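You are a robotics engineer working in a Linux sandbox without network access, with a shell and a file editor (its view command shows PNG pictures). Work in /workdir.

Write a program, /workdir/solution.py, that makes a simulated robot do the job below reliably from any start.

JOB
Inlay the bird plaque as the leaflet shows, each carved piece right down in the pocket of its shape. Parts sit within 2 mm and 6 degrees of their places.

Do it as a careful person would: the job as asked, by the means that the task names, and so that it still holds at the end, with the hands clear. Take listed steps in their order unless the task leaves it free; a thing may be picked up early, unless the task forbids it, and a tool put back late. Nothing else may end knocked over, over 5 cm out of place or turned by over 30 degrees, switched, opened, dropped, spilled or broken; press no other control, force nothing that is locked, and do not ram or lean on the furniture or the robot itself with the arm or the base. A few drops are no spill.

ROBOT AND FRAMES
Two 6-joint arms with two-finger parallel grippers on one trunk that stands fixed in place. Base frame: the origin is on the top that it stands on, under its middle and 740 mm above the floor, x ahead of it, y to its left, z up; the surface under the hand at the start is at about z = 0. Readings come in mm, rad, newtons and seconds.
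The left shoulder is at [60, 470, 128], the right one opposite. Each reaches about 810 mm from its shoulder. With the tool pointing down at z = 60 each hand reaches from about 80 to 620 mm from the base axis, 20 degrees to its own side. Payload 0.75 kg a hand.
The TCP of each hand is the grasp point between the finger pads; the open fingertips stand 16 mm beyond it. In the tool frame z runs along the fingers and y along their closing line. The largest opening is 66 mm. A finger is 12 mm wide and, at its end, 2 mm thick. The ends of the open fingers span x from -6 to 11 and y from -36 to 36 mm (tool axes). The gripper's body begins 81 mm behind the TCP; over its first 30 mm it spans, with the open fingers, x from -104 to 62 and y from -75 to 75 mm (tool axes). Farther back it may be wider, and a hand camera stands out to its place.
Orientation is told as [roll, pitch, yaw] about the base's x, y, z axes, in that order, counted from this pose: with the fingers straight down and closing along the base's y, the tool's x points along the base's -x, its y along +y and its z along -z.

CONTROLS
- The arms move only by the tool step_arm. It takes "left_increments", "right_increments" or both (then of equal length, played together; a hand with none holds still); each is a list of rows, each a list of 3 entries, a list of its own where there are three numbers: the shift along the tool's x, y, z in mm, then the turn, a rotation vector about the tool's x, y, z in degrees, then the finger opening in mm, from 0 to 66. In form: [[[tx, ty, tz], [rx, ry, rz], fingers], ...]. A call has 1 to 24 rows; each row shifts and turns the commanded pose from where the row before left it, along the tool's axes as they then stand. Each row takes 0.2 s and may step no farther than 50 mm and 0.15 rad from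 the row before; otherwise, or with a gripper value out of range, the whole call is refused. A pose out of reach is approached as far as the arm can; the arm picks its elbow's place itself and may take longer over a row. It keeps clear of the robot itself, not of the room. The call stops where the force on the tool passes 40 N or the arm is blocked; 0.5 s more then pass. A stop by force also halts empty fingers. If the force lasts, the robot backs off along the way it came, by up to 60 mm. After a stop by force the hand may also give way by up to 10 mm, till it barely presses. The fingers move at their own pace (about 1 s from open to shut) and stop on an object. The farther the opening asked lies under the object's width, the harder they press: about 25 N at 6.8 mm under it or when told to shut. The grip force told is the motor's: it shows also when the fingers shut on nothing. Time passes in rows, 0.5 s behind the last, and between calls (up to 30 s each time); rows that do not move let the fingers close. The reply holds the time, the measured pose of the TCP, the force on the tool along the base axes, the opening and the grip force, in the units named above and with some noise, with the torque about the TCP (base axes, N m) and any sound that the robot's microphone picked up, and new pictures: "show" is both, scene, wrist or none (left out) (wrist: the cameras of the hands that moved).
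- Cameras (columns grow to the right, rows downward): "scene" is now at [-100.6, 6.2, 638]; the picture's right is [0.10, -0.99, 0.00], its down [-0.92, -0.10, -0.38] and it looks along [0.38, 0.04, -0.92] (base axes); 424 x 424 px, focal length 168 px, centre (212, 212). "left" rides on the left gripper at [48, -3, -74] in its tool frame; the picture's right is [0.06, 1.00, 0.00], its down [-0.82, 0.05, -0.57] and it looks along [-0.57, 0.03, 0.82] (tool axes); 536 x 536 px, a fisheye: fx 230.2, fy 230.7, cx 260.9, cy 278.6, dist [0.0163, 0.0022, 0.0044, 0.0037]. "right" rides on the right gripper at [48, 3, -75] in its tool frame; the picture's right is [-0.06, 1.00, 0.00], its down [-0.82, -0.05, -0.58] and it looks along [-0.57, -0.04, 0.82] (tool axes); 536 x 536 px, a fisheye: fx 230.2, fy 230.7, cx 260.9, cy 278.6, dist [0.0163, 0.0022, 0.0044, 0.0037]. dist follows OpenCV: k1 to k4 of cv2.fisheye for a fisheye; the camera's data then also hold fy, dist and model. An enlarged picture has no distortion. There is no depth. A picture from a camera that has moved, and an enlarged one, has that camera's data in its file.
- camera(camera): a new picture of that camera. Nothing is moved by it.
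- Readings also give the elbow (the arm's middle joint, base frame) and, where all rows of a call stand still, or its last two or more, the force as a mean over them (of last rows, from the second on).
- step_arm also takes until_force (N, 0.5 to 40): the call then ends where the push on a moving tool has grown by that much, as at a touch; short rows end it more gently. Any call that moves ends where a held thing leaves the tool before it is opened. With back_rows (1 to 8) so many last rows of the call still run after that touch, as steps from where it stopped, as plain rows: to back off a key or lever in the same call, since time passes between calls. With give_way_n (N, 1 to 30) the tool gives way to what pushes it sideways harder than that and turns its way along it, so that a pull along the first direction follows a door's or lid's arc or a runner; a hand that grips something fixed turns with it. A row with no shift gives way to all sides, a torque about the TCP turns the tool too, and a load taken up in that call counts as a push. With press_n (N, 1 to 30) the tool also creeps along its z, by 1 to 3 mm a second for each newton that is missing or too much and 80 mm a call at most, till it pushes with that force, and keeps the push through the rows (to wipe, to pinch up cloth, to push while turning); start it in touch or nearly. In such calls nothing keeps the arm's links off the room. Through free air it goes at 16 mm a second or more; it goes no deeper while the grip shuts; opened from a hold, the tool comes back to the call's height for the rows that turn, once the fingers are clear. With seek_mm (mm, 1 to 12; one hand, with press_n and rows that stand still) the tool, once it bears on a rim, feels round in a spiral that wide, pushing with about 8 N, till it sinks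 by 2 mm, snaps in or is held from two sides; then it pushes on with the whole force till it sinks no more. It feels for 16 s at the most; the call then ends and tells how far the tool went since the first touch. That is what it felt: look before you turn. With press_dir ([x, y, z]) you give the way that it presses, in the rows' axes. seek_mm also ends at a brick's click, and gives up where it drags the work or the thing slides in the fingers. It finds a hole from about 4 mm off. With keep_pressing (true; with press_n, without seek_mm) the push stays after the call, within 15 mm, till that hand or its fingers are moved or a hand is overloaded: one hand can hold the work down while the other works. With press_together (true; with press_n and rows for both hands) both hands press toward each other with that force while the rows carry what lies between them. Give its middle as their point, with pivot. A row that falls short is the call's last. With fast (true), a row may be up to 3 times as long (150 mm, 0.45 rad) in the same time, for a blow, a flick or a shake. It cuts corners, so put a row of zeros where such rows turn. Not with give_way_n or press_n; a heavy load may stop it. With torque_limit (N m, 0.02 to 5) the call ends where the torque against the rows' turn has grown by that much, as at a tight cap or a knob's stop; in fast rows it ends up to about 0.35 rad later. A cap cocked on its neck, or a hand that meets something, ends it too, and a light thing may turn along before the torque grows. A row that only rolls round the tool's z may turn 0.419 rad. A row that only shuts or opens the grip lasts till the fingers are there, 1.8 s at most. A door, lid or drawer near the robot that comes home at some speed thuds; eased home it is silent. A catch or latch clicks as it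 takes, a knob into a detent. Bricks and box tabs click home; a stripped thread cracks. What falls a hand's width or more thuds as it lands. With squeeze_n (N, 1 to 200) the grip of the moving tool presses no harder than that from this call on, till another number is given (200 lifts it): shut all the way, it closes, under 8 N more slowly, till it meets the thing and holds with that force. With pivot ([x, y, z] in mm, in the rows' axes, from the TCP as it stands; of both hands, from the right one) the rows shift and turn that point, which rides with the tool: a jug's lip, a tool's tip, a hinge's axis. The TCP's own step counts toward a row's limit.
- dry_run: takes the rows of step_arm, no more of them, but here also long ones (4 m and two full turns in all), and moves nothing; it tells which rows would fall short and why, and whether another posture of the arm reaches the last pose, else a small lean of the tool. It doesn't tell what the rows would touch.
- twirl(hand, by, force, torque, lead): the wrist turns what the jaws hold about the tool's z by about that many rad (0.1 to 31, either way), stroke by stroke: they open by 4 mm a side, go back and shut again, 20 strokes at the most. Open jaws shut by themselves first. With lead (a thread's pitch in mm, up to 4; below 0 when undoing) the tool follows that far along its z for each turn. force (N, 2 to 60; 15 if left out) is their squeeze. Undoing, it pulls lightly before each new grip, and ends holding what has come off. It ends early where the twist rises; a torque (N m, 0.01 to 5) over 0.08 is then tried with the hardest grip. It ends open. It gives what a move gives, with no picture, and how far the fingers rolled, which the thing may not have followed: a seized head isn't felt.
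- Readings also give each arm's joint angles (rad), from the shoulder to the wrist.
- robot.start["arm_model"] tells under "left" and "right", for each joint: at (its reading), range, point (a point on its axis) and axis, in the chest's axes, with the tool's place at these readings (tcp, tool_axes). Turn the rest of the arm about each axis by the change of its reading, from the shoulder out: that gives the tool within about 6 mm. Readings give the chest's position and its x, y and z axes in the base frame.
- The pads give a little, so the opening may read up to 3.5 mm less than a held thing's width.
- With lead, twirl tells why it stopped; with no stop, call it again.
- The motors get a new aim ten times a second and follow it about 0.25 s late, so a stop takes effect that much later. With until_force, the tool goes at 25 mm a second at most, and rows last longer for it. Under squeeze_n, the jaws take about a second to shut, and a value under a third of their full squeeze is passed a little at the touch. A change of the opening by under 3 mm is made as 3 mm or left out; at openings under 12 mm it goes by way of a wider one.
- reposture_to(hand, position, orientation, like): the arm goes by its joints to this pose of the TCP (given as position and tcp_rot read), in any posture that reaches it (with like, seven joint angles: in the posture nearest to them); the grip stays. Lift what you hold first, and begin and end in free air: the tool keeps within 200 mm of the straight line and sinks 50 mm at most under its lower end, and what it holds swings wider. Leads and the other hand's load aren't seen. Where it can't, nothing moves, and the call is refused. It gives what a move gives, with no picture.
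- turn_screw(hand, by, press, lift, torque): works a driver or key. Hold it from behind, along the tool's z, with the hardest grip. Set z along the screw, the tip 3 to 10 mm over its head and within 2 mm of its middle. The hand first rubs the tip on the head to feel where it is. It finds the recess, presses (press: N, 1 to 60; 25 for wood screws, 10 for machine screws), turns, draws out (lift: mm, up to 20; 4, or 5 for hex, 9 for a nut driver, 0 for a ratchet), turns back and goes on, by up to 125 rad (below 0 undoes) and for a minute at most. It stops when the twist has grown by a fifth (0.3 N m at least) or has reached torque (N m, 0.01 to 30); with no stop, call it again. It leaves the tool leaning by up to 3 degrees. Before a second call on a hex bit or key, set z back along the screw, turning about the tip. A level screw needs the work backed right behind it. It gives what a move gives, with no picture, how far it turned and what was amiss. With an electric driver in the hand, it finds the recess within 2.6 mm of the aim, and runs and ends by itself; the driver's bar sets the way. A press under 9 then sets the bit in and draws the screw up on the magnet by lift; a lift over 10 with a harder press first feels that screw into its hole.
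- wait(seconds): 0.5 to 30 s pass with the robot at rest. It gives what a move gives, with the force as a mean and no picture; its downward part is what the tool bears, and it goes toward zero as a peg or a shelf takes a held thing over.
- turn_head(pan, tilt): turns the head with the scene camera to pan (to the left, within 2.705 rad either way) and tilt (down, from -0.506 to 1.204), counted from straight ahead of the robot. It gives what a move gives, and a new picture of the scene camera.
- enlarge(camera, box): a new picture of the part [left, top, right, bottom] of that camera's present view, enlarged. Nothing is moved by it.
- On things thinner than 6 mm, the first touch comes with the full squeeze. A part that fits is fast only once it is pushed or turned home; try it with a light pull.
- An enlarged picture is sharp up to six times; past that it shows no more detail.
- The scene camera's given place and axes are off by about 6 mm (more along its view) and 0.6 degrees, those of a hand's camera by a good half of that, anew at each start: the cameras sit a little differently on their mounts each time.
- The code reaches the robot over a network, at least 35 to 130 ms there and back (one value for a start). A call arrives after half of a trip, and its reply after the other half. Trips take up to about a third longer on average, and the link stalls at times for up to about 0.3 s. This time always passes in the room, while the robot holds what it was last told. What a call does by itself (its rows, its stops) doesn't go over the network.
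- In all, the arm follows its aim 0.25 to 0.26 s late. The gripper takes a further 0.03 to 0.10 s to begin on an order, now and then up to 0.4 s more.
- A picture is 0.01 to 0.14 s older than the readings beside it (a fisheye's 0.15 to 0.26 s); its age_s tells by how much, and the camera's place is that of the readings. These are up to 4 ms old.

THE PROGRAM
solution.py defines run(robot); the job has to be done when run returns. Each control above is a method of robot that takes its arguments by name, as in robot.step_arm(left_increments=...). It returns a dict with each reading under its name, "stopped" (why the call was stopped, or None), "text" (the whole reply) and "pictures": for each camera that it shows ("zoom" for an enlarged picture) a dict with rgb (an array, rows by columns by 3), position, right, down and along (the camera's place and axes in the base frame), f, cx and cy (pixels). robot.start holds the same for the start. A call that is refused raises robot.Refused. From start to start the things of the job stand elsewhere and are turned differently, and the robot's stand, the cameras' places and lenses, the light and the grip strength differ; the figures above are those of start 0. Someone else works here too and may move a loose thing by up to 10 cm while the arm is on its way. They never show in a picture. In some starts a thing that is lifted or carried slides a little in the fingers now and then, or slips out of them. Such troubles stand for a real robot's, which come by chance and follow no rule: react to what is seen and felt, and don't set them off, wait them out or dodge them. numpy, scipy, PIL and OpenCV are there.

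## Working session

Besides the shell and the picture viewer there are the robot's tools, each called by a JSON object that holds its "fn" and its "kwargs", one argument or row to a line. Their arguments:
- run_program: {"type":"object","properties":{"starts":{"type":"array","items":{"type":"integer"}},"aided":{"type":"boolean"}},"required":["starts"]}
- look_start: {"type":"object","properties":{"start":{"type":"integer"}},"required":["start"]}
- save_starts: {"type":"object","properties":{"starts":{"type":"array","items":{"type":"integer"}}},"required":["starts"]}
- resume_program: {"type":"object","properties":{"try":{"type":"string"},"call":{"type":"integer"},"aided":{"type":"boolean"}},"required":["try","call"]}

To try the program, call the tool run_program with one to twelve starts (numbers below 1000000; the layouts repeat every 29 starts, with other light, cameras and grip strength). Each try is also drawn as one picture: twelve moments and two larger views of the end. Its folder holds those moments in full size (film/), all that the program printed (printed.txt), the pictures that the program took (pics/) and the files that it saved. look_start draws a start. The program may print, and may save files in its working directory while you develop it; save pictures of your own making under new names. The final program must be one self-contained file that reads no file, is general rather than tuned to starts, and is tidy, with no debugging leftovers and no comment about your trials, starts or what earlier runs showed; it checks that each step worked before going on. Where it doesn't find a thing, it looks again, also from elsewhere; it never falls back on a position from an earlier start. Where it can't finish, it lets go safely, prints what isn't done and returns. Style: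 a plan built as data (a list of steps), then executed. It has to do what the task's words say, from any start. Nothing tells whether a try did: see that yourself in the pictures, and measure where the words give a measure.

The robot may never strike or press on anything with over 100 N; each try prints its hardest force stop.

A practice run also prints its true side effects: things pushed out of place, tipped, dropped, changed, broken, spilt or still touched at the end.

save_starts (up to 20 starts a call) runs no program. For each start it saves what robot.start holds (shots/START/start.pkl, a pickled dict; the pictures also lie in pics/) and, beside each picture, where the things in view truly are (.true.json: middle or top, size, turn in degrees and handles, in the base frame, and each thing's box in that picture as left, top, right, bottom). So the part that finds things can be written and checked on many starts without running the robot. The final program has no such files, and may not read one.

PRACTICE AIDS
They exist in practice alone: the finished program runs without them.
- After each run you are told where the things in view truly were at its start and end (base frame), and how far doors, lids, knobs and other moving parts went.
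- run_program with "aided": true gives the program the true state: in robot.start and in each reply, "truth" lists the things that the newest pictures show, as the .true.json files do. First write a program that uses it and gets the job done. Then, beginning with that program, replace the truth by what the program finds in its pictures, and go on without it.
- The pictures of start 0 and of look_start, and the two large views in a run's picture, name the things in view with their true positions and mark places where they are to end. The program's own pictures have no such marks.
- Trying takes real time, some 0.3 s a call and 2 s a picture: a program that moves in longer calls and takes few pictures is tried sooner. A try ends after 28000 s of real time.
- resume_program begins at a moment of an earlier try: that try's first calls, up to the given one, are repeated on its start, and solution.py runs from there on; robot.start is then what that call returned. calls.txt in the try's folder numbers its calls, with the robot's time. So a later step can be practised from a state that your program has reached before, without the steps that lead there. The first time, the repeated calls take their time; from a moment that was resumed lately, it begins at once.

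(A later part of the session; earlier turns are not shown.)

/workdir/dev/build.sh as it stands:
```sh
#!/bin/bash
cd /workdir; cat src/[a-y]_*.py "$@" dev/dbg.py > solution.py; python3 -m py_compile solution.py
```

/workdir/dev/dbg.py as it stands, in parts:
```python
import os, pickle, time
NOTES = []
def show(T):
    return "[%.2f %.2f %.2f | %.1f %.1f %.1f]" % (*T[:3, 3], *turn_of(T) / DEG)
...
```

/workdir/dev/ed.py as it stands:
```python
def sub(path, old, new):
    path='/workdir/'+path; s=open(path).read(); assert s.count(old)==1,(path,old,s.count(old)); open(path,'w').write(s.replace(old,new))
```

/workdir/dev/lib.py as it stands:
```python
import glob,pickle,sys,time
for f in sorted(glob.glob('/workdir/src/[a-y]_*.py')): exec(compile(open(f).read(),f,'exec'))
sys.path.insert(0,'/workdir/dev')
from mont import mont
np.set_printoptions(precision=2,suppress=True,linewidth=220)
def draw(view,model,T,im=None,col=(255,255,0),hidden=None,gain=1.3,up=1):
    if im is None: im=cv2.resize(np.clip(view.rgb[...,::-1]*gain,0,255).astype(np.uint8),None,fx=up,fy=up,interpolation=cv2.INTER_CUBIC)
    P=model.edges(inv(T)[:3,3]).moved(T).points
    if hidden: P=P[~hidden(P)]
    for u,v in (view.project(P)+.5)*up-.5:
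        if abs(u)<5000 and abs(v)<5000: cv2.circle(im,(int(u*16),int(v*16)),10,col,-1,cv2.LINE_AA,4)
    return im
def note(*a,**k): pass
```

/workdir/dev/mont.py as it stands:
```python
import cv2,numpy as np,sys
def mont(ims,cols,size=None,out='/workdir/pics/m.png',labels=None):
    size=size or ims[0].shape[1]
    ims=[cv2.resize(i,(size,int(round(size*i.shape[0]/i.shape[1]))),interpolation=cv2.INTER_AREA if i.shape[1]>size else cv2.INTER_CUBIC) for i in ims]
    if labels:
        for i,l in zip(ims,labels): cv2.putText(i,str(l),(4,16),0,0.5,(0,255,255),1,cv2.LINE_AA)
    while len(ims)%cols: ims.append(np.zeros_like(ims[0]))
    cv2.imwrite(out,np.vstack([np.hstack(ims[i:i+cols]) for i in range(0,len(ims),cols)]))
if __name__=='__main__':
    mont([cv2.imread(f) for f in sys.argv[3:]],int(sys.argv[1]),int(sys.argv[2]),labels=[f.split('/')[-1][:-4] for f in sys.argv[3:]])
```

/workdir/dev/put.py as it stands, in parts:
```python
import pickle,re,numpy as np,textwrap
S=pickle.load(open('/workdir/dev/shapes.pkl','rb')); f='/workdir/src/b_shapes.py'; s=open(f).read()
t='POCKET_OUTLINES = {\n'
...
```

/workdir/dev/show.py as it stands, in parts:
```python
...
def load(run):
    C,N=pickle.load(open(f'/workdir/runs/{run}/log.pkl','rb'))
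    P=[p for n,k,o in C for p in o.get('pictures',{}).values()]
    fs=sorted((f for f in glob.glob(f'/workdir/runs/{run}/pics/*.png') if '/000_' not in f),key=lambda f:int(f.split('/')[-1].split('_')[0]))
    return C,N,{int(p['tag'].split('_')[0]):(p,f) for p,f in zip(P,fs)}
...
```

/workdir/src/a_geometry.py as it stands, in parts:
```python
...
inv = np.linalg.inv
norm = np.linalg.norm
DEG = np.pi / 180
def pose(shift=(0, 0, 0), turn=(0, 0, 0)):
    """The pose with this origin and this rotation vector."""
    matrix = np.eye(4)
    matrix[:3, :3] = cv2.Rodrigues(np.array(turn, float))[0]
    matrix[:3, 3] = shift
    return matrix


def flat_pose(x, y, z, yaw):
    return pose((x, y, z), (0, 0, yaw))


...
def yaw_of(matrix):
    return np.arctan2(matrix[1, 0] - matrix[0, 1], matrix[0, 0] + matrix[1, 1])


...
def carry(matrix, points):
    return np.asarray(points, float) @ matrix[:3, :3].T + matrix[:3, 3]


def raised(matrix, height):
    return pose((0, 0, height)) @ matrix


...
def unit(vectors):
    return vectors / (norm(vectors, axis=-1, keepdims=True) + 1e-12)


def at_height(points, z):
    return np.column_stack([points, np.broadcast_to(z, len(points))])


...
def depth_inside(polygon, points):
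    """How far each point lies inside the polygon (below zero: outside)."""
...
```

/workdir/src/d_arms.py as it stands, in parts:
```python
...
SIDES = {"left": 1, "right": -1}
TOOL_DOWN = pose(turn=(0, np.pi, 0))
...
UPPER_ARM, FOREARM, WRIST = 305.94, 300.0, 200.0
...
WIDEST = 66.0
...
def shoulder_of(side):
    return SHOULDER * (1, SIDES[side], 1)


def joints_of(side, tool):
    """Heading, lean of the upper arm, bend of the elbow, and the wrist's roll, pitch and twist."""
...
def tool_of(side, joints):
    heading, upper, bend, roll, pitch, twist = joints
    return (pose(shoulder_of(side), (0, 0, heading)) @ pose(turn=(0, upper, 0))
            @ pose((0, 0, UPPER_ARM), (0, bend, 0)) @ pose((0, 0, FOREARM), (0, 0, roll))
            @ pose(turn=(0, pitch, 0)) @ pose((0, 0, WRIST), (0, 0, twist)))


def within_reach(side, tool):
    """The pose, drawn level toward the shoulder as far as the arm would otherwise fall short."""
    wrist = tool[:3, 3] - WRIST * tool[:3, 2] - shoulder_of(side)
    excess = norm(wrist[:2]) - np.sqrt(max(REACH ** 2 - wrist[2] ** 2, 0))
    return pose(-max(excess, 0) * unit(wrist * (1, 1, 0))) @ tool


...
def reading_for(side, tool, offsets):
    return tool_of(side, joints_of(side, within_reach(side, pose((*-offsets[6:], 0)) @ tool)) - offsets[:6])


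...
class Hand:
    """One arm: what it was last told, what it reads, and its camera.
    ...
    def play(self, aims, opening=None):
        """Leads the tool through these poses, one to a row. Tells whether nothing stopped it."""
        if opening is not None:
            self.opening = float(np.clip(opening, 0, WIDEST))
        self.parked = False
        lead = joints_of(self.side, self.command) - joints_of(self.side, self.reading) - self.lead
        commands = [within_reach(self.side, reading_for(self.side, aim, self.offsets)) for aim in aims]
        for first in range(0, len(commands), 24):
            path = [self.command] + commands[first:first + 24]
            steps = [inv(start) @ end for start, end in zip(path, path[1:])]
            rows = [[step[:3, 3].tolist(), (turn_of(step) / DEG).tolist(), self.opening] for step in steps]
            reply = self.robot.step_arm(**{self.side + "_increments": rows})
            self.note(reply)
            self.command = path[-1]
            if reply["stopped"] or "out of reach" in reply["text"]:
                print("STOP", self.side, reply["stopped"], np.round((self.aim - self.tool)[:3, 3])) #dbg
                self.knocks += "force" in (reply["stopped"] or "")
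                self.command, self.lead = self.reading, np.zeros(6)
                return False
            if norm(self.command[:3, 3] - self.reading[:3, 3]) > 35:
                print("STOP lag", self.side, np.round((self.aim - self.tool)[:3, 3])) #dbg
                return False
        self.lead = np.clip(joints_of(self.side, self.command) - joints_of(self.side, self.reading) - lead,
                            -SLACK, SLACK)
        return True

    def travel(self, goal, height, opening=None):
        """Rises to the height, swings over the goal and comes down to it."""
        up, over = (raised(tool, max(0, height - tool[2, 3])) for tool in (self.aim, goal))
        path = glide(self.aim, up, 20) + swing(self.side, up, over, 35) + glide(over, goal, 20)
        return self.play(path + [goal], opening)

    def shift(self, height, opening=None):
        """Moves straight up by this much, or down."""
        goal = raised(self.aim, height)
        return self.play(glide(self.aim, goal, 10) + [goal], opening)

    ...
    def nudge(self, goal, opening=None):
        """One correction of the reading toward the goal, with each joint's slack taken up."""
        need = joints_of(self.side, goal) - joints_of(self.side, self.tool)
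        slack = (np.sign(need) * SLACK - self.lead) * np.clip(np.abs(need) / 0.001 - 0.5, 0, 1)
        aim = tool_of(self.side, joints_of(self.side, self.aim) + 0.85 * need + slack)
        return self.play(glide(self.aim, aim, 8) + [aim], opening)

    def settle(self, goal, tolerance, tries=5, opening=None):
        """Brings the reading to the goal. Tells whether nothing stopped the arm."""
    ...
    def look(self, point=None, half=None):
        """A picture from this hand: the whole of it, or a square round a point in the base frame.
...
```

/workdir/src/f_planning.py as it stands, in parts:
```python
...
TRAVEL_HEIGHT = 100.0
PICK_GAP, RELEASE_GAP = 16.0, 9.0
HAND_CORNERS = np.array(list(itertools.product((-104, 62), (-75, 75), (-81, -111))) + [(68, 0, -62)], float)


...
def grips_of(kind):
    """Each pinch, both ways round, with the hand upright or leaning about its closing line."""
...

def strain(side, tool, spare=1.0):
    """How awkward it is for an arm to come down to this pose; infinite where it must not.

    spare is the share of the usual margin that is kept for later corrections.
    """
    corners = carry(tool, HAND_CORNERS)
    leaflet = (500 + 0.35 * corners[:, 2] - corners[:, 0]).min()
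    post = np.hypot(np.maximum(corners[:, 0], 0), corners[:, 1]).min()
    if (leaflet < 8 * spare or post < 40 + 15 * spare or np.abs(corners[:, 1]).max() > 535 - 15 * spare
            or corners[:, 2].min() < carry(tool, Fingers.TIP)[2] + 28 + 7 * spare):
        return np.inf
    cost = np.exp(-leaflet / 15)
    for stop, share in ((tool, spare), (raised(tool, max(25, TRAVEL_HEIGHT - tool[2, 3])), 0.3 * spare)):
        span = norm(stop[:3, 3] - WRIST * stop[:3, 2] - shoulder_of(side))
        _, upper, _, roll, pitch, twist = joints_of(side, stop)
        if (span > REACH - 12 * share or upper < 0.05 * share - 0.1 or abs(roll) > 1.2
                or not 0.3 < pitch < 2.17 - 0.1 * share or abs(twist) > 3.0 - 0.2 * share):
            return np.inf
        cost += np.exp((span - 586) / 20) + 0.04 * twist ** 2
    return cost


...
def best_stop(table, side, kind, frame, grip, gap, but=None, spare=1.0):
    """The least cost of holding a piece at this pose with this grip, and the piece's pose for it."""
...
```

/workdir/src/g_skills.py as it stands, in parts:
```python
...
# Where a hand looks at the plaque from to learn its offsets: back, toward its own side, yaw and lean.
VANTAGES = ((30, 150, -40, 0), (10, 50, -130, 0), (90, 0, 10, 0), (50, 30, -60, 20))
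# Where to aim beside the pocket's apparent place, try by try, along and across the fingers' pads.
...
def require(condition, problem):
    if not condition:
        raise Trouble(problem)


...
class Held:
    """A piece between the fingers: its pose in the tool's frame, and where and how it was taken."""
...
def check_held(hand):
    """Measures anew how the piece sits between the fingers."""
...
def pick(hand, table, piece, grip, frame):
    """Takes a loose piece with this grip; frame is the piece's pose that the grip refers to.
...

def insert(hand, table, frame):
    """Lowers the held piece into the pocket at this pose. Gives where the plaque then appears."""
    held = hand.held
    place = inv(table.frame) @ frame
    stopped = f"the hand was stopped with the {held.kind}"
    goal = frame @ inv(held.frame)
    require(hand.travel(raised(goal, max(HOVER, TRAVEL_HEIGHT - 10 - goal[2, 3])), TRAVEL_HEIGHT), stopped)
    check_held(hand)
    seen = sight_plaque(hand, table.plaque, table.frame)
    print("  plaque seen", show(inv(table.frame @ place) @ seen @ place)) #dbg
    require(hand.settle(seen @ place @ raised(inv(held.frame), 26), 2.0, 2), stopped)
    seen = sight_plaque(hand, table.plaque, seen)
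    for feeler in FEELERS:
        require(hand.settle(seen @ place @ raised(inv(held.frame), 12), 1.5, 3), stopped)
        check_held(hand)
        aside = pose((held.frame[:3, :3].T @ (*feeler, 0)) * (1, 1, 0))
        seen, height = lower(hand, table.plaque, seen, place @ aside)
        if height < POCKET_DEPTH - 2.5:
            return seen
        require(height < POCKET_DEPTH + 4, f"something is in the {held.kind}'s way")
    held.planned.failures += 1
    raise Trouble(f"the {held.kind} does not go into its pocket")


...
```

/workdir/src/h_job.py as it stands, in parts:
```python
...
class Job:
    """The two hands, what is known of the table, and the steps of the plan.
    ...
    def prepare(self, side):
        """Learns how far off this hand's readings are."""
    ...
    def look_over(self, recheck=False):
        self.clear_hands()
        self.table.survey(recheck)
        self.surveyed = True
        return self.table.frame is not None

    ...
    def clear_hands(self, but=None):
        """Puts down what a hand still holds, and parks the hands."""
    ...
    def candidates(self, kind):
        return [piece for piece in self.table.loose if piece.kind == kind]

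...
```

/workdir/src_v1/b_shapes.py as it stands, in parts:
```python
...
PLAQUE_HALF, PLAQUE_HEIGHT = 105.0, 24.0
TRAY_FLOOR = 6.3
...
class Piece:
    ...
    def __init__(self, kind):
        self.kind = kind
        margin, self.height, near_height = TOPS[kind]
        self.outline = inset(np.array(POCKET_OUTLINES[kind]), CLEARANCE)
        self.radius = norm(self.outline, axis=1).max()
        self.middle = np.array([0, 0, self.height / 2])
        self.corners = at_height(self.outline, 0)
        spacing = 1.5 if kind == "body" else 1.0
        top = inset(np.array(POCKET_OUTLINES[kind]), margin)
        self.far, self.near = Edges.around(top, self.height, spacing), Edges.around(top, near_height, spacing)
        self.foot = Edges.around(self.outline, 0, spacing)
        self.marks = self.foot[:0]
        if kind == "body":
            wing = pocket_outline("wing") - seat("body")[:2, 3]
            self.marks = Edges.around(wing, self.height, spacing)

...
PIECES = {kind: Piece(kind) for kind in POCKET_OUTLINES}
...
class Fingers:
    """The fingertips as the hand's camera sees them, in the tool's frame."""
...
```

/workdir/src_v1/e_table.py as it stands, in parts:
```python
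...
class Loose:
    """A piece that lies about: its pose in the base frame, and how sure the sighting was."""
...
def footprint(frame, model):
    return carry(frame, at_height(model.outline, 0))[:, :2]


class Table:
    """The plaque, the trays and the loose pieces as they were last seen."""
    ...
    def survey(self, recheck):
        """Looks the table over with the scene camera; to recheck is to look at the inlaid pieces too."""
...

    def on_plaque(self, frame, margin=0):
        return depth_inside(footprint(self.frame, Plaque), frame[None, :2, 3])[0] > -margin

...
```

```bash
cd /workdir && cat > /tmp/e.py <<'EOF'
import sys; sys.path.insert(0,'/workdir/dev')
from ed import sub
sub('src/g_skills.py','(50, 30, -60, 20))','(10, 0, -60, -25))')
sub('src/d_arms.py','''    return tool_of(side, joints_of(side, within_reach(side, pose((*-offsets[6:], 0)) @ tool)) - offsets[:6])''',
'''    """The reading at which the tool is at this pose, or as near to it as the arm reaches."""
    joints = joints_of(side, within_reach(side, pose((*-offsets[6:], 0)) @ tool))
    return within_reach(side, tool_of(side, joints - offsets[:6]))''')
sub('src/d_arms.py','[within_reach(self.side, reading_for(self.side, aim, self.offsets)) for aim in aims]','[reading_for(self.side, aim, self.offsets) for aim in aims]')
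sub('src/b_shapes.py','''        self.corners = at_height(self.outline, 0)
''','''        self.corners = at_height(self.outline, 0)
        self.hull = np.vstack([self.corners, at_height(self.outline, self.height)])
''')
sub('src/f_planning.py','''def strain(side, tool, spare=1.0):
    """How awkward it is for an arm to come down to this pose; infinite where it must not.

    spare is the share of the usual margin that is kept for later corrections.
    """''','''def strain(side, tool, spare=1.0, headroom=28.0):
    """How awkward it is for an arm to come down to this pose; infinite where it must not.

    spare is the share of the usual margin that is kept for later corrections,
    and headroom how far the gripper's body has to stay above the fingertips.
    """''')
sub('src/f_planning.py','[2] + 28 + 7 * spare','[2] + headroom + 7 * spare')
s=open('/workdir/src/f_planning.py').read()
s=s.rstrip('\n')+'''


def choose_tumble(table, side, held, ways):
    """The tool's pose, rolled one of these ways, in which the held piece touches a free part of the table."""
    model = PIECES[held.kind]
    tips = [(x, sign * (held.planned.width / 2 + 2), Fingers.TIP[2]) for x in (-1.6, 8.5) for sign in (1, -1)]
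    lowest = np.vstack([carry(held.frame, model.hull), tips])
    flank = [(x, 75 * sign, -81) for x in range(-104, 63, 15) for sign in (1, -1)]
    options = [(np.inf, None)]
    spots = np.array(list(itertools.product(range(80, 221, 20), range(-160, 161, 20), [1.0])))
    for spot, room in zip(spots, table.room(spots) - model.radius):
        stretch = max(norm(spot[:2] - shoulder_of(other)[:2]) for other in SIDES)
        cost = 12 * np.exp(-(room - 15) / 12) + np.exp((stretch - 560) / 20) + np.exp((110 - spot[0]) / 20)
        for way, yaw in itertools.product(ways, np.arange(0, 360, 15) * DEG):
            if cost < min(options, key=lambda option: option[0])[0]:
                tool = flat_pose(*spot[:2], 0, yaw) @ TOOL_DOWN @ pose(turn=(way * ROLL, 0, 0)) @ pose(-Fingers.TIP)
                tool = raised(tool, -carry(tool, lowest)[:, 2].min())
                effort = strain(side, tool, headroom=-30)
                if effort < np.inf:
                    points = carry(tool, flank) - (0, 0, 10)
                    clear = min(table.room(points).min(), table.room(points - 30 * tool[:3, 2] * (1, 1, 0)).min())
                    options.append((cost + effort + 20 * np.exp(-clear / 8), tool))
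    return min(options, key=lambda option: option[0])


'''
s=s.replace('PICK_GAP, RELEASE_GAP = 16.0, 9.0\n','PICK_GAP, RELEASE_GAP = 16.0, 9.0\nROLL = 52 * DEG\n')
open('/workdir/src/f_planning.py','w').write(s)
sub('src/g_skills.py','''def insert(hand''','''def tumble(hand, goal):
    """Touches the held piece down on its edge, with the hand rolled to this pose, and lays it over.

    The lower finger is drawn out from under it while the upper one wipes it on its way.
    """
    stopped = f"the hand was stopped with the {hand.held.kind}"
    require(hand.travel(raised(goal, 35), TRAVEL_HEIGHT) and hand.settle(raised(goal, 8), 2.0, 4), stopped)
    require(hand.nudge(raised(goal, 4)) and hand.settle(goal, 1.5, 2), stopped)
    print("  touch", show(inv(goal) @ hand.tool), (hand.tool - goal)[:3, 3].round(1)) #dbg
    peek(hand) #dbg
    hand.play([hand.aim] * 2, hand.width + 7)
    hand.held = None
    peek(hand) #dbg
    away = pose((0, 0, 0.2) - unit(goal[:3, 2] * (1, 1, 0)))
    for share in (8, 16, 26, 40):
        hand.nudge(pose(share * away[:3, 3]) @ goal)
        peek(hand) #dbg
    hand.shift(40)


def insert(hand''')
EOF
python3 /tmp/e.py && cat > dev/x_tumble.py <<'EOF'
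PEEK = []
def peek(hand):
    for table in PEEK: table.look(carry(hand.tool, (0, 0, 0)), 110)
def run(robot):
    job = Job(robot); t = job.table; PEEK.append(t)
    job.look_over()
    for side in SIDES: job.prepare(side)
    job.clear_hands()
    x = robot.start["left_position"][0]
    kinds = SETS[min(SETS, key=lambda k: abs(k - x))]
    for kind in kinds:
        piece = job.candidates(kind)[0]
        side = "left" if piece.frame[1, 3] > 0 else "right"; hand = job.hands[side]
        job.clear_hands(but=hand)
        grips = [g for g in grips_of(kind) if g.width < grips_of(kind)[0].width + 0.1]
        cost, grip, frame = min(((g.cost + best_stop(t, side, kind, piece.frame, g, PICK_GAP, piece)[0], g, best_stop(t, side, kind, piece.frame, g, PICK_GAP, piece)[1]) for g in grips), key=lambda o: o[0])
        try:
            pick(hand, t, piece, grip, frame); check_held(hand)
        except Trouble as e:
            print("Looking", e); continue
        cost, goal = choose_tumble(t, side, hand.held, (1, -1))
        print("TUMBLE", kind, side, round(cost, 1), goal[:3, 3].round(), joints_of(side, goal).round(2))
        where = carry(goal @ hand.held.frame, PIECES[kind].middle)
        tumble(hand, goal)
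        where = where - 10 * unit(goal[:3, 2] * (1, 1, 0)); where[2] = 10
        t.loose.append(Loose(kind, flat_pose(*where[:2], 0, yaw_of(goal))))
        for yaw in (-150, -90, -30, 30):
            tool = flat_pose(*where[:2], 70, SIDES[side] * yaw * DEG) @ TOOL_DOWN
            hand.travel(tool, 70, WIDEST); v = hand.look(where, PIECES[kind].radius + 25)
            print("VIEW", kind, v.tag); NOTES.append(dict(what="view " + kind, tag=v.tag, cam=v.pose, px=np.zeros((0, 2)), support=0, where=where, hand=dict(side=side, camera=hand.camera, width=hand.width, held=None)))
    job.clear_hands(); t.survey(False)
    for p in t.robot and [(150, 0, 10)]: t.look(p, 150)
EOF
python3 - <<'EOF'
import pickle
xs=[pickle.load(open(f'/workdir/shots/{s}/start.pkl','rb'))['left_position'][0] for s in (3,7,12)]
print(xs)
open('/workdir/dev/x_tumble.py','a').write('SETS = {%r: ("short leaf", "branch", "berry"), %r: ("body", "long leaf"), %r: ("wing", "tail", "short leaf")}\n'%tuple(xs))
EOF
dev/build.sh dev/x_tumble.py; echo 'def peek(hand): pass' >> dev/lib.py; sed -i 's/^NOTES = \[\]/NOTES = []\nif "peek" not in globals():\n    def peek(hand): pass/' dev/dbg.py; dev/build.sh dev/x_tumble.py
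```

```text
[330.2, 331.4, 322.6]
```

{"fn": "run_program", "kwargs": {
  "starts": [3,7,12]
}}

```text
start 3: the program crashed; ended at 88 s after 53 calls; force stops 0; side effects: inlay branch is still touched; picture: runs/017_start3/film.png
truly, at the start (base frame, mm): walnut plaque middle [350.0, 6.0, 12.0], turned 86.0 degrees; bird body middle [401.0, 350.0, 16.0], turned -102.0 degrees; bird wing middle [411.0, 245.0, 15.0], turned -65.0 degrees; bird tail middle [325.0, 234.0, 16.0], turned -125.0 degrees; branch middle [282.0, 351.0, 15.0], turned -80.0 degrees; long leaf middle [401.0, -187.0, 15.0], turned -90.0 degrees; long leaf middle [400.0, -264.0, 15.0], turned -105.0 degrees; long leaf middle [400.0, -340.0, 15.0], turned -150.0 degrees; short leaf middle [296.0, -188.0, 15.0], turned -120.0 degrees; short leaf middle [296.0, -263.0, 15.0], turned -80.0 degrees; short leaf middle [296.0, -338.0, 15.0], turned -25.0 degrees; berry middle [127.0, 275.0, 9.0], turned -151.0 degrees; berry middle [260.0, 215.0, 15.0], turned -90.0 degrees; leaf tray middle [355.0, -265.0, 8.0], turned -90.0 degrees; bird tray middle [355.0, 305.0, 8.0], turned -90.0 degrees; leaflet middle [609.0, 37.0, 133.0], turned -90.0 degrees
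truly, at the end (base frame, mm): walnut plaque middle [350.0, 6.0, 12.0], turned 86.0 degrees; bird body middle [401.0, 350.0, 16.0], turned -102.0 degrees; bird wing middle [411.0, 245.0, 15.0], turned -65.0 degrees; bird tail middle [325.0, 234.0, 16.0], turned -125.0 degrees; branch middle [155.0, 3.0, 91.0], turned -104.0 degrees; long leaf middle [401.0, -187.0, 15.0], turned -90.0 degrees; long leaf middle [400.0, -264.0, 15.0], turned -105.0 degrees; long leaf middle [400.0, -340.0, 15.0], turned -150.0 degrees; short leaf middle [296.0, -188.0, 15.0], turned -120.0 degrees; short leaf middle [296.0, -263.0, 15.0], turned -80.0 degrees; short leaf middle [349.0, -359.0, 15.0], turned -30.0 degrees; berry middle [127.0, 275.0, 9.0], turned -151.0 degrees; berry middle [260.0, 215.0, 15.0], turned -90.0 degrees; leaf tray middle [355.0, -265.0, 8.0], turned -90.0 degrees; duster middle [321.0, -521.0, 19.0], its own corners [[269.0, -541.0, 7.0], [227.0, -470.0, 1.0], [316.0, -547.0, 44.0], [369.0, -599.0, 1.0]], 21% lying open; bird tray middle [355.0, 305.0, 8.0], turned -90.0 degrees
#37 Looking the short leaf is not where it was
#53 STOP left None [ -5.  -3. -45.]
Traceback (most recent call last):
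  File "solution.py", line 1710, in run
    _run(rec)
    ~~~~^^^^^
  File "solution.py", line 1663, in run
    tumble(hand, goal)
    ~~~~~~^^^^^^^^^^^^
  File "solution.py", line 1358, in tumble
    require(hand.travel(raised(goal, 35), TRAVEL_HEIGHT) and hand.settle(raised(goal, 8), 2.0, 4), stopped)
    ~~~~~~~^^^^^^^^^^^^^^^^^^^^^^^^^^^^^^^^^^^^^^^^^^^^^^^^^^^^^^^^^^^^^^^^^^^^^^^^^^^^^^^^^^^^^^^^^^^^^^^^
  File "solution.py", line 1190, in require
    raise Trouble(problem)
<run_path>.Trouble: the hand was stopped with the branch

start 7: the program crashed; ended at 80 s after 47 calls; force stops 0; side effects: inlay body is still touched; picture: runs/017_start7/film.png
truly, at the start (base frame, mm): walnut plaque middle [364.0, 37.0, 12.0], turned -91.0 degrees; bird body middle [397.0, 355.0, 16.0], turned -101.0 degrees; bird wing middle [409.0, 251.0, 15.0], turned -64.0 degrees; bird tail middle [323.0, 238.0, 16.0], turned -124.0 degrees; branch middle [278.0, 354.0, 15.0], turned -79.0 degrees; long leaf middle [401.0, -187.0, 15.0], turned -90.0 degrees; long leaf middle [400.0, -263.0, 15.0], turned -105.0 degrees; long leaf middle [400.0, -340.0, 15.0], turned -150.0 degrees; short leaf middle [296.0, -188.0, 15.0], turned -120.0 degrees; short leaf middle [296.0, -263.0, 15.0], turned -80.0 degrees; short leaf middle [296.0, -338.0, 15.0], turned -25.0 degrees; berry middle [221.0, 325.0, 15.0], turned -103.0 degrees; berry middle [258.0, 218.0, 15.0], turned -89.0 degrees; leaf tray middle [355.0, -265.0, 8.0], turned -90.0 degrees; bird tray middle [352.0, 310.0, 8.0], turned -89.0 degrees; leaflet middle [615.0, 59.0, 133.0], turned -88.0 degrees
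truly, at the end (base frame, mm): walnut plaque middle [364.0, 37.0, 12.0], turned -91.0 degrees; bird body middle [151.0, 6.0, 90.0], turned 132.0 degrees; bird wing middle [409.0, 251.0, 15.0], turned -64.0 degrees; bird tail middle [323.0, 238.0, 16.0], turned -124.0 degrees; branch middle [278.0, 354.0, 15.0], turned -79.0 degrees; long leaf middle [401.0, -187.0, 15.0], turned -90.0 degrees; long leaf middle [400.0, -263.0, 15.0], turned -105.0 degrees; long leaf middle [400.0, -340.0, 15.0], turned -150.0 degrees; short leaf middle [296.0, -188.0, 15.0], turned -120.0 degrees; short leaf middle [296.0, -263.0, 15.0], turned -80.0 degrees; short leaf middle [296.0, -338.0, 15.0], turned -25.0 degrees; berry middle [221.0, 325.0, 15.0], turned -103.0 degrees; berry middle [258.0, 218.0, 15.0], turned -89.0 degrees; leaf tray middle [355.0, -265.0, 8.0], turned -90.0 degrees; duster middle [321.0, -521.0, 19.0], its own corners [[269.0, -541.0, 7.0], [227.0, -470.0, 1.0], [317.0, -547.0, 44.0], [369.0, -599.0, 1.0]], 21% lying open; bird tray middle [352.0, 310.0, 8.0], turned -89.0 degrees
#47 STOP left None [-17.  -8. -28.]
Traceback (most recent call last):
  File "solution.py", line 1710, in run
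    _run(rec)
    ~~~~^^^^^
  File "solution.py", line 1663, in run
    tumble(hand, goal)
    ~~~~~~^^^^^^^^^^^^
  File "solution.py", line 1358, in tumble
    require(hand.travel(raised(goal, 35), TRAVEL_HEIGHT) and hand.settle(raised(goal, 8), 2.0, 4), stopped)
    ~~~~~~~^^^^^^^^^^^^^^^^^^^^^^^^^^^^^^^^^^^^^^^^^^^^^^^^^^^^^^^^^^^^^^^^^^^^^^^^^^^^^^^^^^^^^^^^^^^^^^^^
  File "solution.py", line 1190, in require
    raise Trouble(problem)
<run_path>.Trouble: the hand was stopped with the body

start 12: the program crashed; ended at 80 s after 48 calls; force stops 0; side effects: inlay wing is still touched; picture: runs/017_start12/film.png
truly, at the start (base frame, mm): walnut plaque middle [348.0, 20.0, 12.0], turned -86.0 degrees; bird body middle [401.0, 350.0, 16.0], turned -102.0 degrees; bird wing middle [411.0, 246.0, 15.0], turned -65.0 degrees; bird tail middle [325.0, 234.0, 16.0], turned -125.0 degrees; branch middle [281.0, 351.0, 15.0], turned -80.0 degrees; long leaf middle [401.0, -187.0, 15.0], turned -90.0 degrees; long leaf middle [400.0, -263.0, 15.0], turned -105.0 degrees; long leaf middle [400.0, -340.0, 15.0], turned -150.0 degrees; short leaf middle [296.0, -188.0, 15.0], turned -120.0 degrees; short leaf middle [296.0, -263.0, 15.0], turned -80.0 degrees; short leaf middle [296.0, -338.0, 15.0], turned -25.0 degrees; berry middle [225.0, 327.0, 15.0], turned -112.0 degrees; berry middle [260.0, 215.0, 15.0], turned -90.0 degrees; bird tray middle [355.0, 305.0, 8.0], turned -90.0 degrees; leaf tray middle [355.0, -265.0, 8.0], turned -90.0 degrees; leaflet middle [607.0, 28.0, 133.0], turned -91.0 degrees
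truly, at the end (base frame, mm): walnut plaque middle [348.0, 20.0, 12.0], turned -86.0 degrees; bird body middle [401.0, 350.0, 16.0], turned -102.0 degrees; bird wing middle [159.0, 9.0, 98.0], turned -49.0 degrees; bird tail middle [325.0, 234.0, 16.0], turned -125.0 degrees; branch middle [281.0, 351.0, 15.0], turned -80.0 degrees; long leaf middle [401.0, -187.0, 15.0], turned -90.0 degrees; long leaf middle [400.0, -263.0, 15.0], turned -105.0 degrees; long leaf middle [400.0, -340.0, 15.0], turned -150.0 degrees; short leaf middle [296.0, -188.0, 15.0], turned -120.0 degrees; short leaf middle [296.0, -263.0, 15.0], turned -80.0 degrees; short leaf middle [296.0, -338.0, 15.0], turned -25.0 degrees; berry middle [225.0, 327.0, 15.0], turned -112.0 degrees; berry middle [260.0, 215.0, 15.0], turned -90.0 degrees; leaf tray middle [355.0, -265.0, 8.0], turned -90.0 degrees; duster middle [321.0, -521.0, 19.0], its own corners [[269.0, -541.0, 7.0], [227.0, -470.0, 1.0], [317.0, -547.0, 44.0], [369.0, -599.0, 1.0]], 21% lying open; bird tray middle [355.0, 305.0, 8.0], turned -90.0 degrees
#48 STOP left None [-14.  -5. -47.]
Traceback (most recent call last):
  File "solution.py", line 1710, in run
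    _run(rec)
    ~~~~^^^^^
  File "solution.py", line 1663, in run
    tumble(hand, goal)
    ~~~~~~^^^^^^^^^^^^
  File "solution.py", line 1358, in tumble
    require(hand.travel(raised(goal, 35), TRAVEL_HEIGHT) and hand.settle(raised(goal, 8), 2.0, 4), stopped)
    ~~~~~~~^^^^^^^^^^^^^^^^^^^^^^^^^^^^^^^^^^^^^^^^^^^^^^^^^^^^^^^^^^^^^^^^^^^^^^^^^^^^^^^^^^^^^^^^^^^^^^^^
  File "solution.py", line 1190, in require
    raise Trouble(problem)
<run_path>.Trouble: the hand was stopped with the wing
```

```bash
cd /workdir && for r in 3 7 12; do grep -v "cand\|survey" runs/017_start$r/log.txt | grep "offsets\|fit plaque\|seen\|TUMBLE" | cut -c1-230 | sed 's/, /,/g'| awk '/fit plaque/{printf "%s ", $5; next} {print}'; done; python3 - <<'EOF'
import sys; sys.path.insert(0,'dev')
from show import load
for r in (3,7,12):
    o=load(f'017_start{r}')[0][-1][2]
    print([l for l in o['text'].split('\n') if 'reach' in l or 'left_joint' in l or 'left_pos' in l])
EOF
```

```text
0.95 #13 offsets left [-0.5 -0.   0.1  0.7 -0.2  1.2] [-9.   0.5] [0.1,-0.0,0.0,-0.1,-0.1,0.1]
0.91 #15 offsets left [-0.5  0.1  0.   0.5 -0.3  1.3] [-8.9  1.4] [-0.0,-0.1,-0.2,-0.6,0.0,0.0,0.0,-0.1,0.2,-0.1,-0.4,0.0]
0.93 #17 offsets left [-0.3  0.   0.1  0.6 -0.2  1.4] [-9.2  0.5] [-0.0,-0.1,-0.2,-0.4,-0.3,-0.0,-0.2,-0.3,0.3,-0.3,-0.6,-0.0,-0.3,0.1,-0.1,-0.5,0.0,0.1]
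0.91 #19 offsets left [-0.2  0.   0.   0.6 -0.3  1.5] [-10.1   0.2] [-0.1,-0.0,-0.1,-0.4,-0.1,0.0,-0.3,-0.3,0.3,-0.2,-0.6,0.0,-0.2,0.2,-0.0,-0.6,0.2,0.2,-0.2,0.0,-0.1,-0.6,-0.2,-0.2]
1.00 #27 offsets right [ 0.1  0.1  0.1  0.9  2.2 -1.6] [-1.4 -3.8] [0.0,-0.0,0.0,-0.1,0.1,-0.1]
0.99 #29 offsets right [ 0.2  0.1  0.1  1.   2.  -1.7] [-1.5 -5.1] [-0.1,0.1,0.1,0.3,0.6,0.1,0.1,0.2,-0.0,0.4,-0.4,-0.2]
0.97 #31 offsets right [ 0.   0.1  0.1  1.1  2.2 -1.9] [-1.5 -3.9] [-0.1,0.2,-0.1,0.4,-0.1,0.2,-0.3,0.4,-0.2,1.1,-0.4,-0.1,-0.6,-0.2,0.3,0.9,0.4,-0.2]
0.96 #33 offsets right [-0.2  0.1  0.1  1.1  2.2 -2. ] [-2.8 -3.5] [-0.2,0.2,-0.0,0.4,0.1,0.1,-0.6,0.4,-0.2,0.9,-0.4,-0.1,-0.3,-0.3,0.3,1.1,0.5,-0.2,-0.0,-0.4,-0.1,0.5,-0.2,0.1]
#41   seen branch [-1.22 1.54 -0.11 | -0.3 -0.9 -0.4]
#52 TUMBLE branch left 0.6 [126.   0.  21.] [-1.77  0.78  1.53  1.08  1.1  -0.59]
1.00 #13 offsets left [-0.7  0.  -0.   3.9 -0.9  7.2] [-1.3 -5.5] [-0.0,-0.0,0.0,-0.2,-0.0,0.2]
0.94 #15 offsets left [-1.4  0.2 -0.1  4.  -0.8  6.5] [ 1.5 -2.2] [-0.1,0.3,-0.3,-0.1,-0.2,0.2,-0.3,-0.2,0.4,0.2,0.1,-0.0]
0.94 #17 offsets left [-1.5  0.1 -0.1  4.  -0.9  6.4] [ 2.3 -1.3] [-0.2,0.1,-0.3,-0.0,-0.1,0.1,-0.4,-0.0,0.4,0.3,0.0,-0.1,-0.1,0.3,-0.1,0.2,-0.3,0.1]
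0.94 #19 offsets left [-1.6  0.1 -0.   4.  -0.9  6.3] [ 2.5 -1.2] [-0.1,0.1,-0.4,0.0,-0.1,0.0,-0.3,-0.0,0.4,0.4,-0.0,-0.1,-0.2,0.3,-0.1,0.2,-0.3,0.1,-0.0,-0.1,0.1,0.0,-0.1,0.1]
0.95 #27 offsets right [ 0.5  0.3  0.1 -2.6 -0.8 -2. ] [-1.8  5. ] [-0.0,0.0,0.1,0.2,-0.1,-0.1]
0.99 #29 offsets right [ 0.7  0.4  0.  -2.5 -0.9 -2.1] [-1.6  3.1] [-0.3,0.1,-0.0,0.4,0.3,0.3,0.1,0.3,0.2,0.4,-0.2,-0.4]
0.98 #31 offsets right [ 0.6  0.5 -0.  -2.4 -0.8 -2.3] [-1.9  3.9] [-0.3,0.2,-0.4,0.5,-0.2,0.4,-0.2,0.4,-0.2,0.9,-0.1,-0.2,-0.4,-0.1,0.8,0.7,0.4,-0.3]
0.97 #33 offsets right [ 0.4  0.5 -0.1 -2.5 -0.8 -2.4] [-3.5  4.6] [-0.4,0.1,-0.2,0.4,-0.0,0.3,-0.5,0.5,-0.1,0.8,-0.2,-0.3,-0.2,-0.3,1.0,0.8,0.5,-0.4,-0.2,-0.3,-0.2,0.8,-0.1,0.3]
#37   seen body [-0.16 -1.02 0.02 | -0.2 -0.6 0.1]
#46 TUMBLE body left 0.4 [126.   0.  38.] [-1.77  0.74  1.52  1.06  1.12 -0.55]
0.99 #13 offsets left [ 0.4 -0.  -0.  -3.   1.5 -2. ] [2.3 2.1] [-0.0,0.0,-0.1,0.1,0.1,-0.1]
0.93 #15 offsets left [ 0.4 -0.   0.  -2.9  1.4 -2.1] [1.6 1.8] [0.2,0.1,-0.1,0.3,0.5,-0.0,-0.0,0.2,0.1,-0.4,0.1,-0.1]
0.93 #17 offsets left [ 0.7 -0.1  0.1 -3.   1.4 -1.8] [0.9 0.5] [0.2,0.1,-0.0,0.1,0.3,0.0,-0.4,-0.1,0.2,-0.6,0.3,-0.1,-0.5,-0.1,-0.2,0.0,0.6,0.0]
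0.89 #19 offsets left [ 0.8 -0.1  0.1 -2.9  1.5 -1.7] [0.4 0.2] [0.2,0.1,0.1,0.2,0.3,-0.0,-0.5,-0.1,0.3,-0.6,0.3,-0.1,-0.4,0.0,-0.1,0.0,0.7,-0.0,-0.3,0.1,-0.3,-0.2,0.3,0.1]
0.96 #27 offsets right [ 0.4  0.1  0.1 -2.2  0.4 -1.1] [-6.2  0.5] [0.0,0.0,0.0,0.2,-0.0,-0.1]
0.97 #29 offsets right [ 0.7  0.2  0.1 -2.2  0.5 -1. ] [-5.  -0.6] [-0.1,-0.0,0.0,0.2,-0.2,0.1,-0.1,0.2,0.0,-0.1,-0.0,-0.2]
0.97 #31 offsets right [ 0.6  0.2  0.1 -2.2  0.5 -1. ] [-5.4 -0.3] [-0.2,0.2,-0.1,0.1,-0.2,0.1,-0.4,0.3,-0.1,-0.1,-0.2,-0.2,-0.5,-0.3,0.3,0.1,-0.3,0.0]
0.97 #33 offsets right [ 0.5  0.2  0.1 -2.2  0.5 -1.1] [-5.9 -0.2] [-0.2,0.2,-0.1,0.2,-0.1,0.0,-0.5,0.3,-0.1,-0.2,-0.1,-0.2,-0.4,-0.4,0.3,0.2,-0.3,-0.1,-0.1,-0.1,-0.1,0.1,-0.2,0.2]
#37   seen wing [-1.46 0.89 0.18 | -1.4 -0.1 0.1]
#47 TUMBLE wing left 0.4 [126.   0.  24.] [-1.77  0.77  1.53  1.07  1.11 -0.59]
['left_position: [143.2, 4.8, 99.4]', 'left_joint angles: [1.731, 0.424, 0.0, 1.688, -1.004, 1.196, 0.415]', "left hand out of reach, approached as far as the arm can: row 16 (row 16: the arm would meet the robot's body; short by 14.0 mm and 0.0 rad)"]
['left_position: [148.5, 21.0, 93.1]', 'left_joint angles: [1.712, 0.415, 0.0, 1.698, -0.932, 1.229, 0.536]', "left hand out of reach, approached as far as the arm can: row 22 (row 22: the arm would meet the robot's body; short by 7.0 mm and 0.017 rad)"]
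['left_position: [136.0, -5.6, 111.5]', 'left_joint angles: [1.749, 0.419, 0.0, 1.662, -1.023, 1.197, 0.298]', "left hand out of reach, approached as far as the arm can: row 15 (row 15: the arm would meet the robot's body; short by 16.0 mm and 0.052 rad)"]
```

```bash
cd /workdir/dev && python3 - <<'EOF'
from lib import *
from show import load
class R: start=pickle.load(open('/workdir/shots/7/start.pkl','rb'))
h=Hand(R,'left')
for r in (3,7,12):
    o=load(f'017_start{r}')[0][-1][2]; h.note(o); T=h.reading
    print(carry(T,(0,0,-200)),o['left_elbow'],carry(T,HAND_CORNERS)[np.argsort(norm(carry(T,HAND_CORNERS)[:,:2],axis=1))[:2]].round().tolist())
# nearest wrist in good runs
best=[]
for run in ['016_start35','016_start41','016_start43','016_start53','016_start54','016_start49','015_start30']:
    for n,k,o in load(run)[0]:
        for s in SIDES:
            if s+'_increments' in k:
                h.side=s; h.note(o); w=carry(h.reading,(0,0,-200)); best.append((norm(w[:2]),w.round().tolist()))
print(sorted(best)[:3], min(b[1][0] for b in best))
EOF
```

```text
[ -9.94  41.22 222.78] [31.7, 295.0, 377.1] [[-10.0, -66.0, 110.0], [13.0, -72.0, 91.0]]
[ -1.33  42.01 223.9 ] [35.1, 295.8, 378.0] [[9.0, -72.0, 118.0], [31.0, -75.0, 98.0]]
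[-17.52  38.97 231.69] [28.8, 297.1, 378.1] [[-24.0, -62.0, 113.0], [-1.0, -69.0, 95.0]]
[(np.float64(126.4929106518181), [126.0, 5.0, 271.0]), (np.float64(130.82529718705698), [130.0, -10.0, 272.0]), (np.float64(136.11805041773158), [136.0, 2.0, 222.0])] 94.0
```

```bash
cd /workdir && cat > /tmp/e.py <<'EOF'
import sys; sys.path.insert(0,'/workdir/dev')
from ed import sub
sub('src/f_planning.py','''    post = np.hypot(np.maximum(corners[:, 0], 0), corners[:, 1]).min()
''','''    bulk = np.vstack([corners, carry(tool, (0, 0, -WRIST)) - (30, 0, 0)])
    post = np.hypot(np.maximum(bulk[:, 0], 0), np.maximum(np.abs(bulk[:, 1]) - 60, 0)).min()
''')
sub('src/f_planning.py','+ 0.04 * twist ** 2','+ 0.04 * twist ** 2 + 0.3 * roll ** 2')
EOF
python3 /tmp/e.py; sed -i 's/^def run(robot):$/def run(robot):/; s/        except Trouble as e:/        except Trouble as e:\n            job.look_over()/' dev/x_tumble.py; sed -i 's/"short leaf", "branch", "berry"/"short leaf", "short leaf", "branch", "berry"/' dev/x_tumble.py; dev/build.sh dev/x_tumble.py; cd dev; python3 - <<'EOF'
from lib import *
class R: start=pickle.load(open('/workdir/shots/7/start.pkl','rb'))
t=Table(R); t.trays=[flat_pose(355,305,0,0),flat_pose(355,-265,0,0)]
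for pl in (flat_pose(364,37,0,0),flat_pose(281,27,0,-.1),flat_pose(293,30,0,-.3),flat_pose(342,24,0,-.35)):
  t.frame=pl
  for side in SIDES:
    for kind in ('body','branch'):
        g=min(grips_of(kind),key=lambda g:g.cost); held=Held(kind,inv(g.tool),None,g); t0=time.time()
        c,T=choose_tumble(t,side,held,(1,))
        print(side,kind,round(c,1),T[:3,3].round(),joints_of(side,T).round(1),carry(T,HAND_CORNERS)[:,2].min().round(),carry(T,(0,0,-200)).round(),'%.1fs'%(time.time()-t0))
EOF
```

```text
left body 5.3 [93. 17. 32.] [-1.2  0.9  1.2 -0.8  1.5  0.7] 23.0 [251.  17. 155.] 0.3s
left branch 5.3 [93. 17. 21.] [-1.2  0.9  1.2 -0.8  1.5  0.7] 11.0 [251.  17. 144.] 0.3s
right body 5.5 [176. -47.  32.] [ 1.5  1.1  0.8 -0.5  2.   1. ] 23.0 [ 98.  90. 155.] 0.3s
right branch 2.5 [176. -47.  21.] [ 1.5  1.2  0.8 -0.5  2.   1. ] 11.0 [ 98.  90. 144.] 0.4s
left body 39.8 [ 88. 167.  32.] [-2.   0.4  2.1  1.   1.1  2.2] 23.0 [-64. 207. 155.] 0.2s
left branch 33.5 [128. 147.  21.] [-1.9  0.5  2.1  1.2  1.   2.2] 11.0 [-24. 187. 144.] 0.3s
right body 28.9 [ 90. -69.  32.] [1.1 0.6 1.9 1.1 1.1 2.4] 23.0 [ 226. -148.  155.] 0.2s
right branch 27.2 [ 90. -69.  21.] [1.1 0.6 1.9 1.1 1.  2.4] 11.0 [ 226. -148.  144.] 0.3s
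left body 23.6 [128. 147.  32.] [-1.9  0.4  2.1  1.1  1.   2.3] 23.0 [-24. 187. 155.] 0.3s
left branch 18.9 [128. 147.  21.] [-1.9  0.5  2.1  1.2  1.   2.2] 11.0 [-24. 187. 144.] 0.4s
right body 21.3 [ 90. -69.  32.] [1.1 0.6 1.9 1.1 1.1 2.4] 23.0 [ 226. -148.  155.] 0.2s
right branch 19.3 [ 90. -69.  21.] [1.1 0.6 1.9 1.1 1.  2.4] 11.0 [ 226. -148.  144.] 0.3s
left body 10.5 [92. 93. 32.] [-1.2  0.8  1.4 -0.7  1.6  0.9] 23.0 [244.  53. 155.] 0.4s
left branch 10.5 [92. 93. 21.] [-1.2  0.8  1.4 -0.7  1.6  0.9] 11.0 [244.  53. 144.] 0.4s
right body 12.0 [ 90. -49.  32.] [1.1 0.6 1.8 1.1 1.1 2.5] 23.0 [ 226. -128.  155.] 0.4s
right branch 11.8 [92. 93. 21.] [1.2 1.1 0.8 0.9 1.4 2.8] 11.0 [244.  53. 144.] 0.6s
```

```bash
cd /workdir && cat > /tmp/e.py <<'EOF'
import sys; sys.path.insert(0,'/workdir/dev')
from ed import sub
sub('src/f_planning.py','''    bulk = np.vstack([corners, carry(tool, (0, 0, -WRIST)) - (30, 0, 0)])
    post = np.hypot(np.maximum(bulk[:, 0], 0), np.maximum(np.abs(bulk[:, 1]) - 60, 0)).min()
''','''    bulk = np.vstack([corners, carry(tool, (0, 0, -WRIST))])
    to_post = np.hypot(np.maximum(bulk[:, 0], 0), bulk[:, 1])
    post = min(to_post.min(), to_post[-1] - 45, norm(bulk[:, :2] - shoulder_of(side)[:2], axis=1).min() - 80)
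''')
s=open('/workdir/src/f_planning.py').read()
a=s.index('def choose_tumble')
s=s[:a]+'''def choose_tumble(table, side, held, ways):
    """The tool's pose, rolled one of these ways, in which the held piece touches a free place; or None."""
    model = PIECES[held.kind]
    tips = [(x, sign * (held.planned.width / 2 + 2), Fingers.TIP[2]) for x in (-1.6, 8.5) for sign in (1, -1)]
    lowest = np.vstack([carry(held.frame, model.hull), tips])
    flanks = [(x, y, z) for x in range(-104, 63, 15) for y in (75, -75) for z in (-81, -110)]
    spots = np.array(list(itertools.product(range(90, 421, 30), range(-120, 361, 30)))) * (1, SIDES[side])
    spots = at_height(spots, [table.ground(spot) for spot in spots])
    spots = spots[spots[:, 2] < PLAQUE_HEIGHT]
    cramp = 12 * np.exp((model.radius + 15 - table.room(spots + (0, 0, 1))) / 12)
    least, best = 60, None
    for index, way, yaw in itertools.product(np.argsort(cramp), ways, np.arange(0, 360, 15) * DEG):
        if cramp[index] + 1 > least:
            break
        tool = flat_pose(*spots[index], yaw) @ TOOL_DOWN @ pose(turn=(way * ROLL, 0, 0)) @ pose(-Fingers.TIP)
        tool = raised(tool, spots[index, 2] - carry(tool, lowest)[:, 2].min())
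        cost = cramp[index] + strain(side, tool, headroom=-30)
        if cost < least:
            body = carry(tool, flanks) - (0, 0, 8)
            cost += 20 * np.exp(-table.room(np.vstack([body, body - 30 * tool[:3, 2] * (1, 1, 0)])).min() / 8)
            if cost < least:
                least, best = cost, tool
    print("  tumble cost", round(least, 1)) #dbg
    return best


'''
open('/workdir/src/f_planning.py','w').write(s)
sub('src/e_table.py','''    def on_plaque(''','''    def ground(self, point):
        """The height of the plaque, tray or table under a point."""
        grounds = [(self.frame, Plaque, PLAQUE_HEIGHT)] + [(tray, Tray, TRAY_FLOOR) for tray in self.trays]
        return next((z for frame, shape, z in grounds
                     if frame is not None and depth_inside(footprint(frame, shape), point[None, :2])[0] > 0), 0.0)

    def on_plaque(''')
sub('dev/x_tumble.py','cost, goal = choose_tumble','goal = choose_tumble')
sub('dev/x_tumble.py','round(cost, 1), goal','goal')
sub('dev/x_tumble.py','where[2] = 10','where[2] = t.ground(where) + 10')
sub('dev/x_tumble.py','''    for p in t.robot and [(150, 0, 10)]: t.look(p, 150)
''','''    for p in places: t.look(p, 140)
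''')
sub('dev/x_tumble.py','    for kind in kinds:\n','    places = []\n    for kind in kinds:\n')
sub('dev/x_tumble.py','        for yaw in (-150, -90, -30, 30):\n            tool = flat_pose(*where[:2], 70, SIDES[side] * yaw * DEG) @ TOOL_DOWN','        places.append(where)\n        for yaw in (-135, -45, 45, 135):\n            tool = flat_pose(*where[:2], 70, np.arctan2(*(where - shoulder_of(side))[1::-1]) + yaw * DEG) @ TOOL_DOWN\n            if strain(side, tool, 0) == np.inf: continue')
sub('dev/x_tumble.py','piece = job.candidates(kind)[0]','piece = [p for p in job.candidates(kind) if all(norm(p.frame[:2, 3] - w[:2]) > 30 for w in places)][0]')
EOF
python3 /tmp/e.py; dev/build.sh dev/x_tumble.py; cd dev; python3 - <<'EOF'
from lib import *
import lib
class R: start=pickle.load(open('/workdir/shots/7/start.pkl','rb'))
t=Table(R); t.trays=[flat_pose(355,305,0,0),flat_pose(355,-265,0,0)]
t.loose=[Loose(k,flat_pose(x,y,6,0)) for k,x,y in [('wing',411,245),('tail',325,234),('branch',282,351),('berry',260,215),('berry',160,260)]+[('long leaf',400,y) for y in (-187,-264,-340)]+[('short leaf',296,y) for y in (-187,-264,-340)]]
for pl in (flat_pose(364,37,0,0),flat_pose(281,27,0,-.1),flat_pose(293,30,0,-.3)):
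  t.frame=pl
  for side in SIDES:
    for kind in ('body','branch'):
        g=min(grips_of(kind),key=lambda g:g.cost); held=Held(kind,inv(g.tool),None,g); t0=time.time()
        T=choose_tumble(t,side,held,(1,))
        print(side,kind,T[:3,3].round(),joints_of(side,T).round(1),carry(T,HAND_CORNERS)[:,2].min().round(),carry(T,(0,0,-200)).round(),'%.1fs'%(time.time()-t0))
EOF
```

```text
  tumble cost 0.9
left body [ 77. 123.  32.] [-2.   0.6  1.8  0.9  1.3  2.3] 23.0 [-81. 123. 155.] 0.1s
  tumble cost 0.9
left branch [ 77. 123.  21.] [-2.   0.6  1.8  0.9  1.3  2.2] 11.0 [-81. 123. 144.] 0.1s
  tumble cost 1.1
right body [  97. -108.   32.] [1.4 1.  1.1 0.1 2.  1.7] 23.0 [137.  44. 155.] 0.1s
  tumble cost 0.5
right branch [  77. -177.   21.] [ 2.   0.5  2.  -0.8  1.2  1. ] 11.0 [ -81. -177.  144.] 0.1s
  tumble cost 0.5
left body [ 83. 348.  32.] [-1.6  0.4  2.2  0.2  1.5  1.7] 23.0 [ 43. 196. 155.] 0.0s
  tumble cost 0.4
left branch [ 83. 348.  21.] [-1.6  0.4  2.2  0.2  1.4  1.7] 11.0 [ 43. 196. 144.] 0.0s
  tumble cost 0.4
right body [  83. -228.   32.] [ 1.8  0.6  1.8 -0.4  1.5  1.2] 23.0 [ -28. -117.  155.] 0.0s
  tumble cost 0.3
right branch [  83. -228.   21.] [ 1.8  0.6  1.9 -0.4  1.5  1.2] 11.0 [ -28. -117.  144.] 0.0s
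  tumble cost 1.0
left body [ 77. 153.  32.] [-2.   0.5  1.9  0.8  1.3  2.2] 23.0 [-81. 153. 155.] 0.0s
  tumble cost 0.9
left branch [ 77. 153.  21.] [-2.   0.6  1.9  0.9  1.3  2.2] 11.0 [-81. 153. 144.] 0.0s
  tumble cost 0.4
right body [  83. -228.   32.] [ 1.8  0.6  1.8 -0.4  1.5  1.2] 23.0 [ -28. -117.  155.] 0.0s
  tumble cost 0.3
right branch [  83. -228.   21.] [ 1.8  0.6  1.9 -0.4  1.5  1.2] 11.0 [ -28. -117.  144.] 0.0s
```

```bash
cd /workdir && cat > /tmp/e.py <<'EOF'
import sys; sys.path.insert(0,'/workdir/dev')
from ed import sub
sub('src/f_planning.py','''table.room(spots + (0, 0, 1))) / 12)
''','''table.room(spots + (0, 0, 1))) / 12)
    cramp += [strain(side, pose(spot + (0, 0, 25)) @ TOOL_DOWN, 3.0) + np.exp((110 - spot[0]) / 20) for spot in spots]
''')
sub('src/f_planning.py','''strain(side, tool, headroom=-30)
''','''strain(side, tool, headroom=-30) + np.exp(-carry(tool, (0, 0, -WRIST))[0] / 40)
''')
EOF
python3 /tmp/e.py; dev/build.sh dev/x_tumble.py
```

```text
(no output)
```

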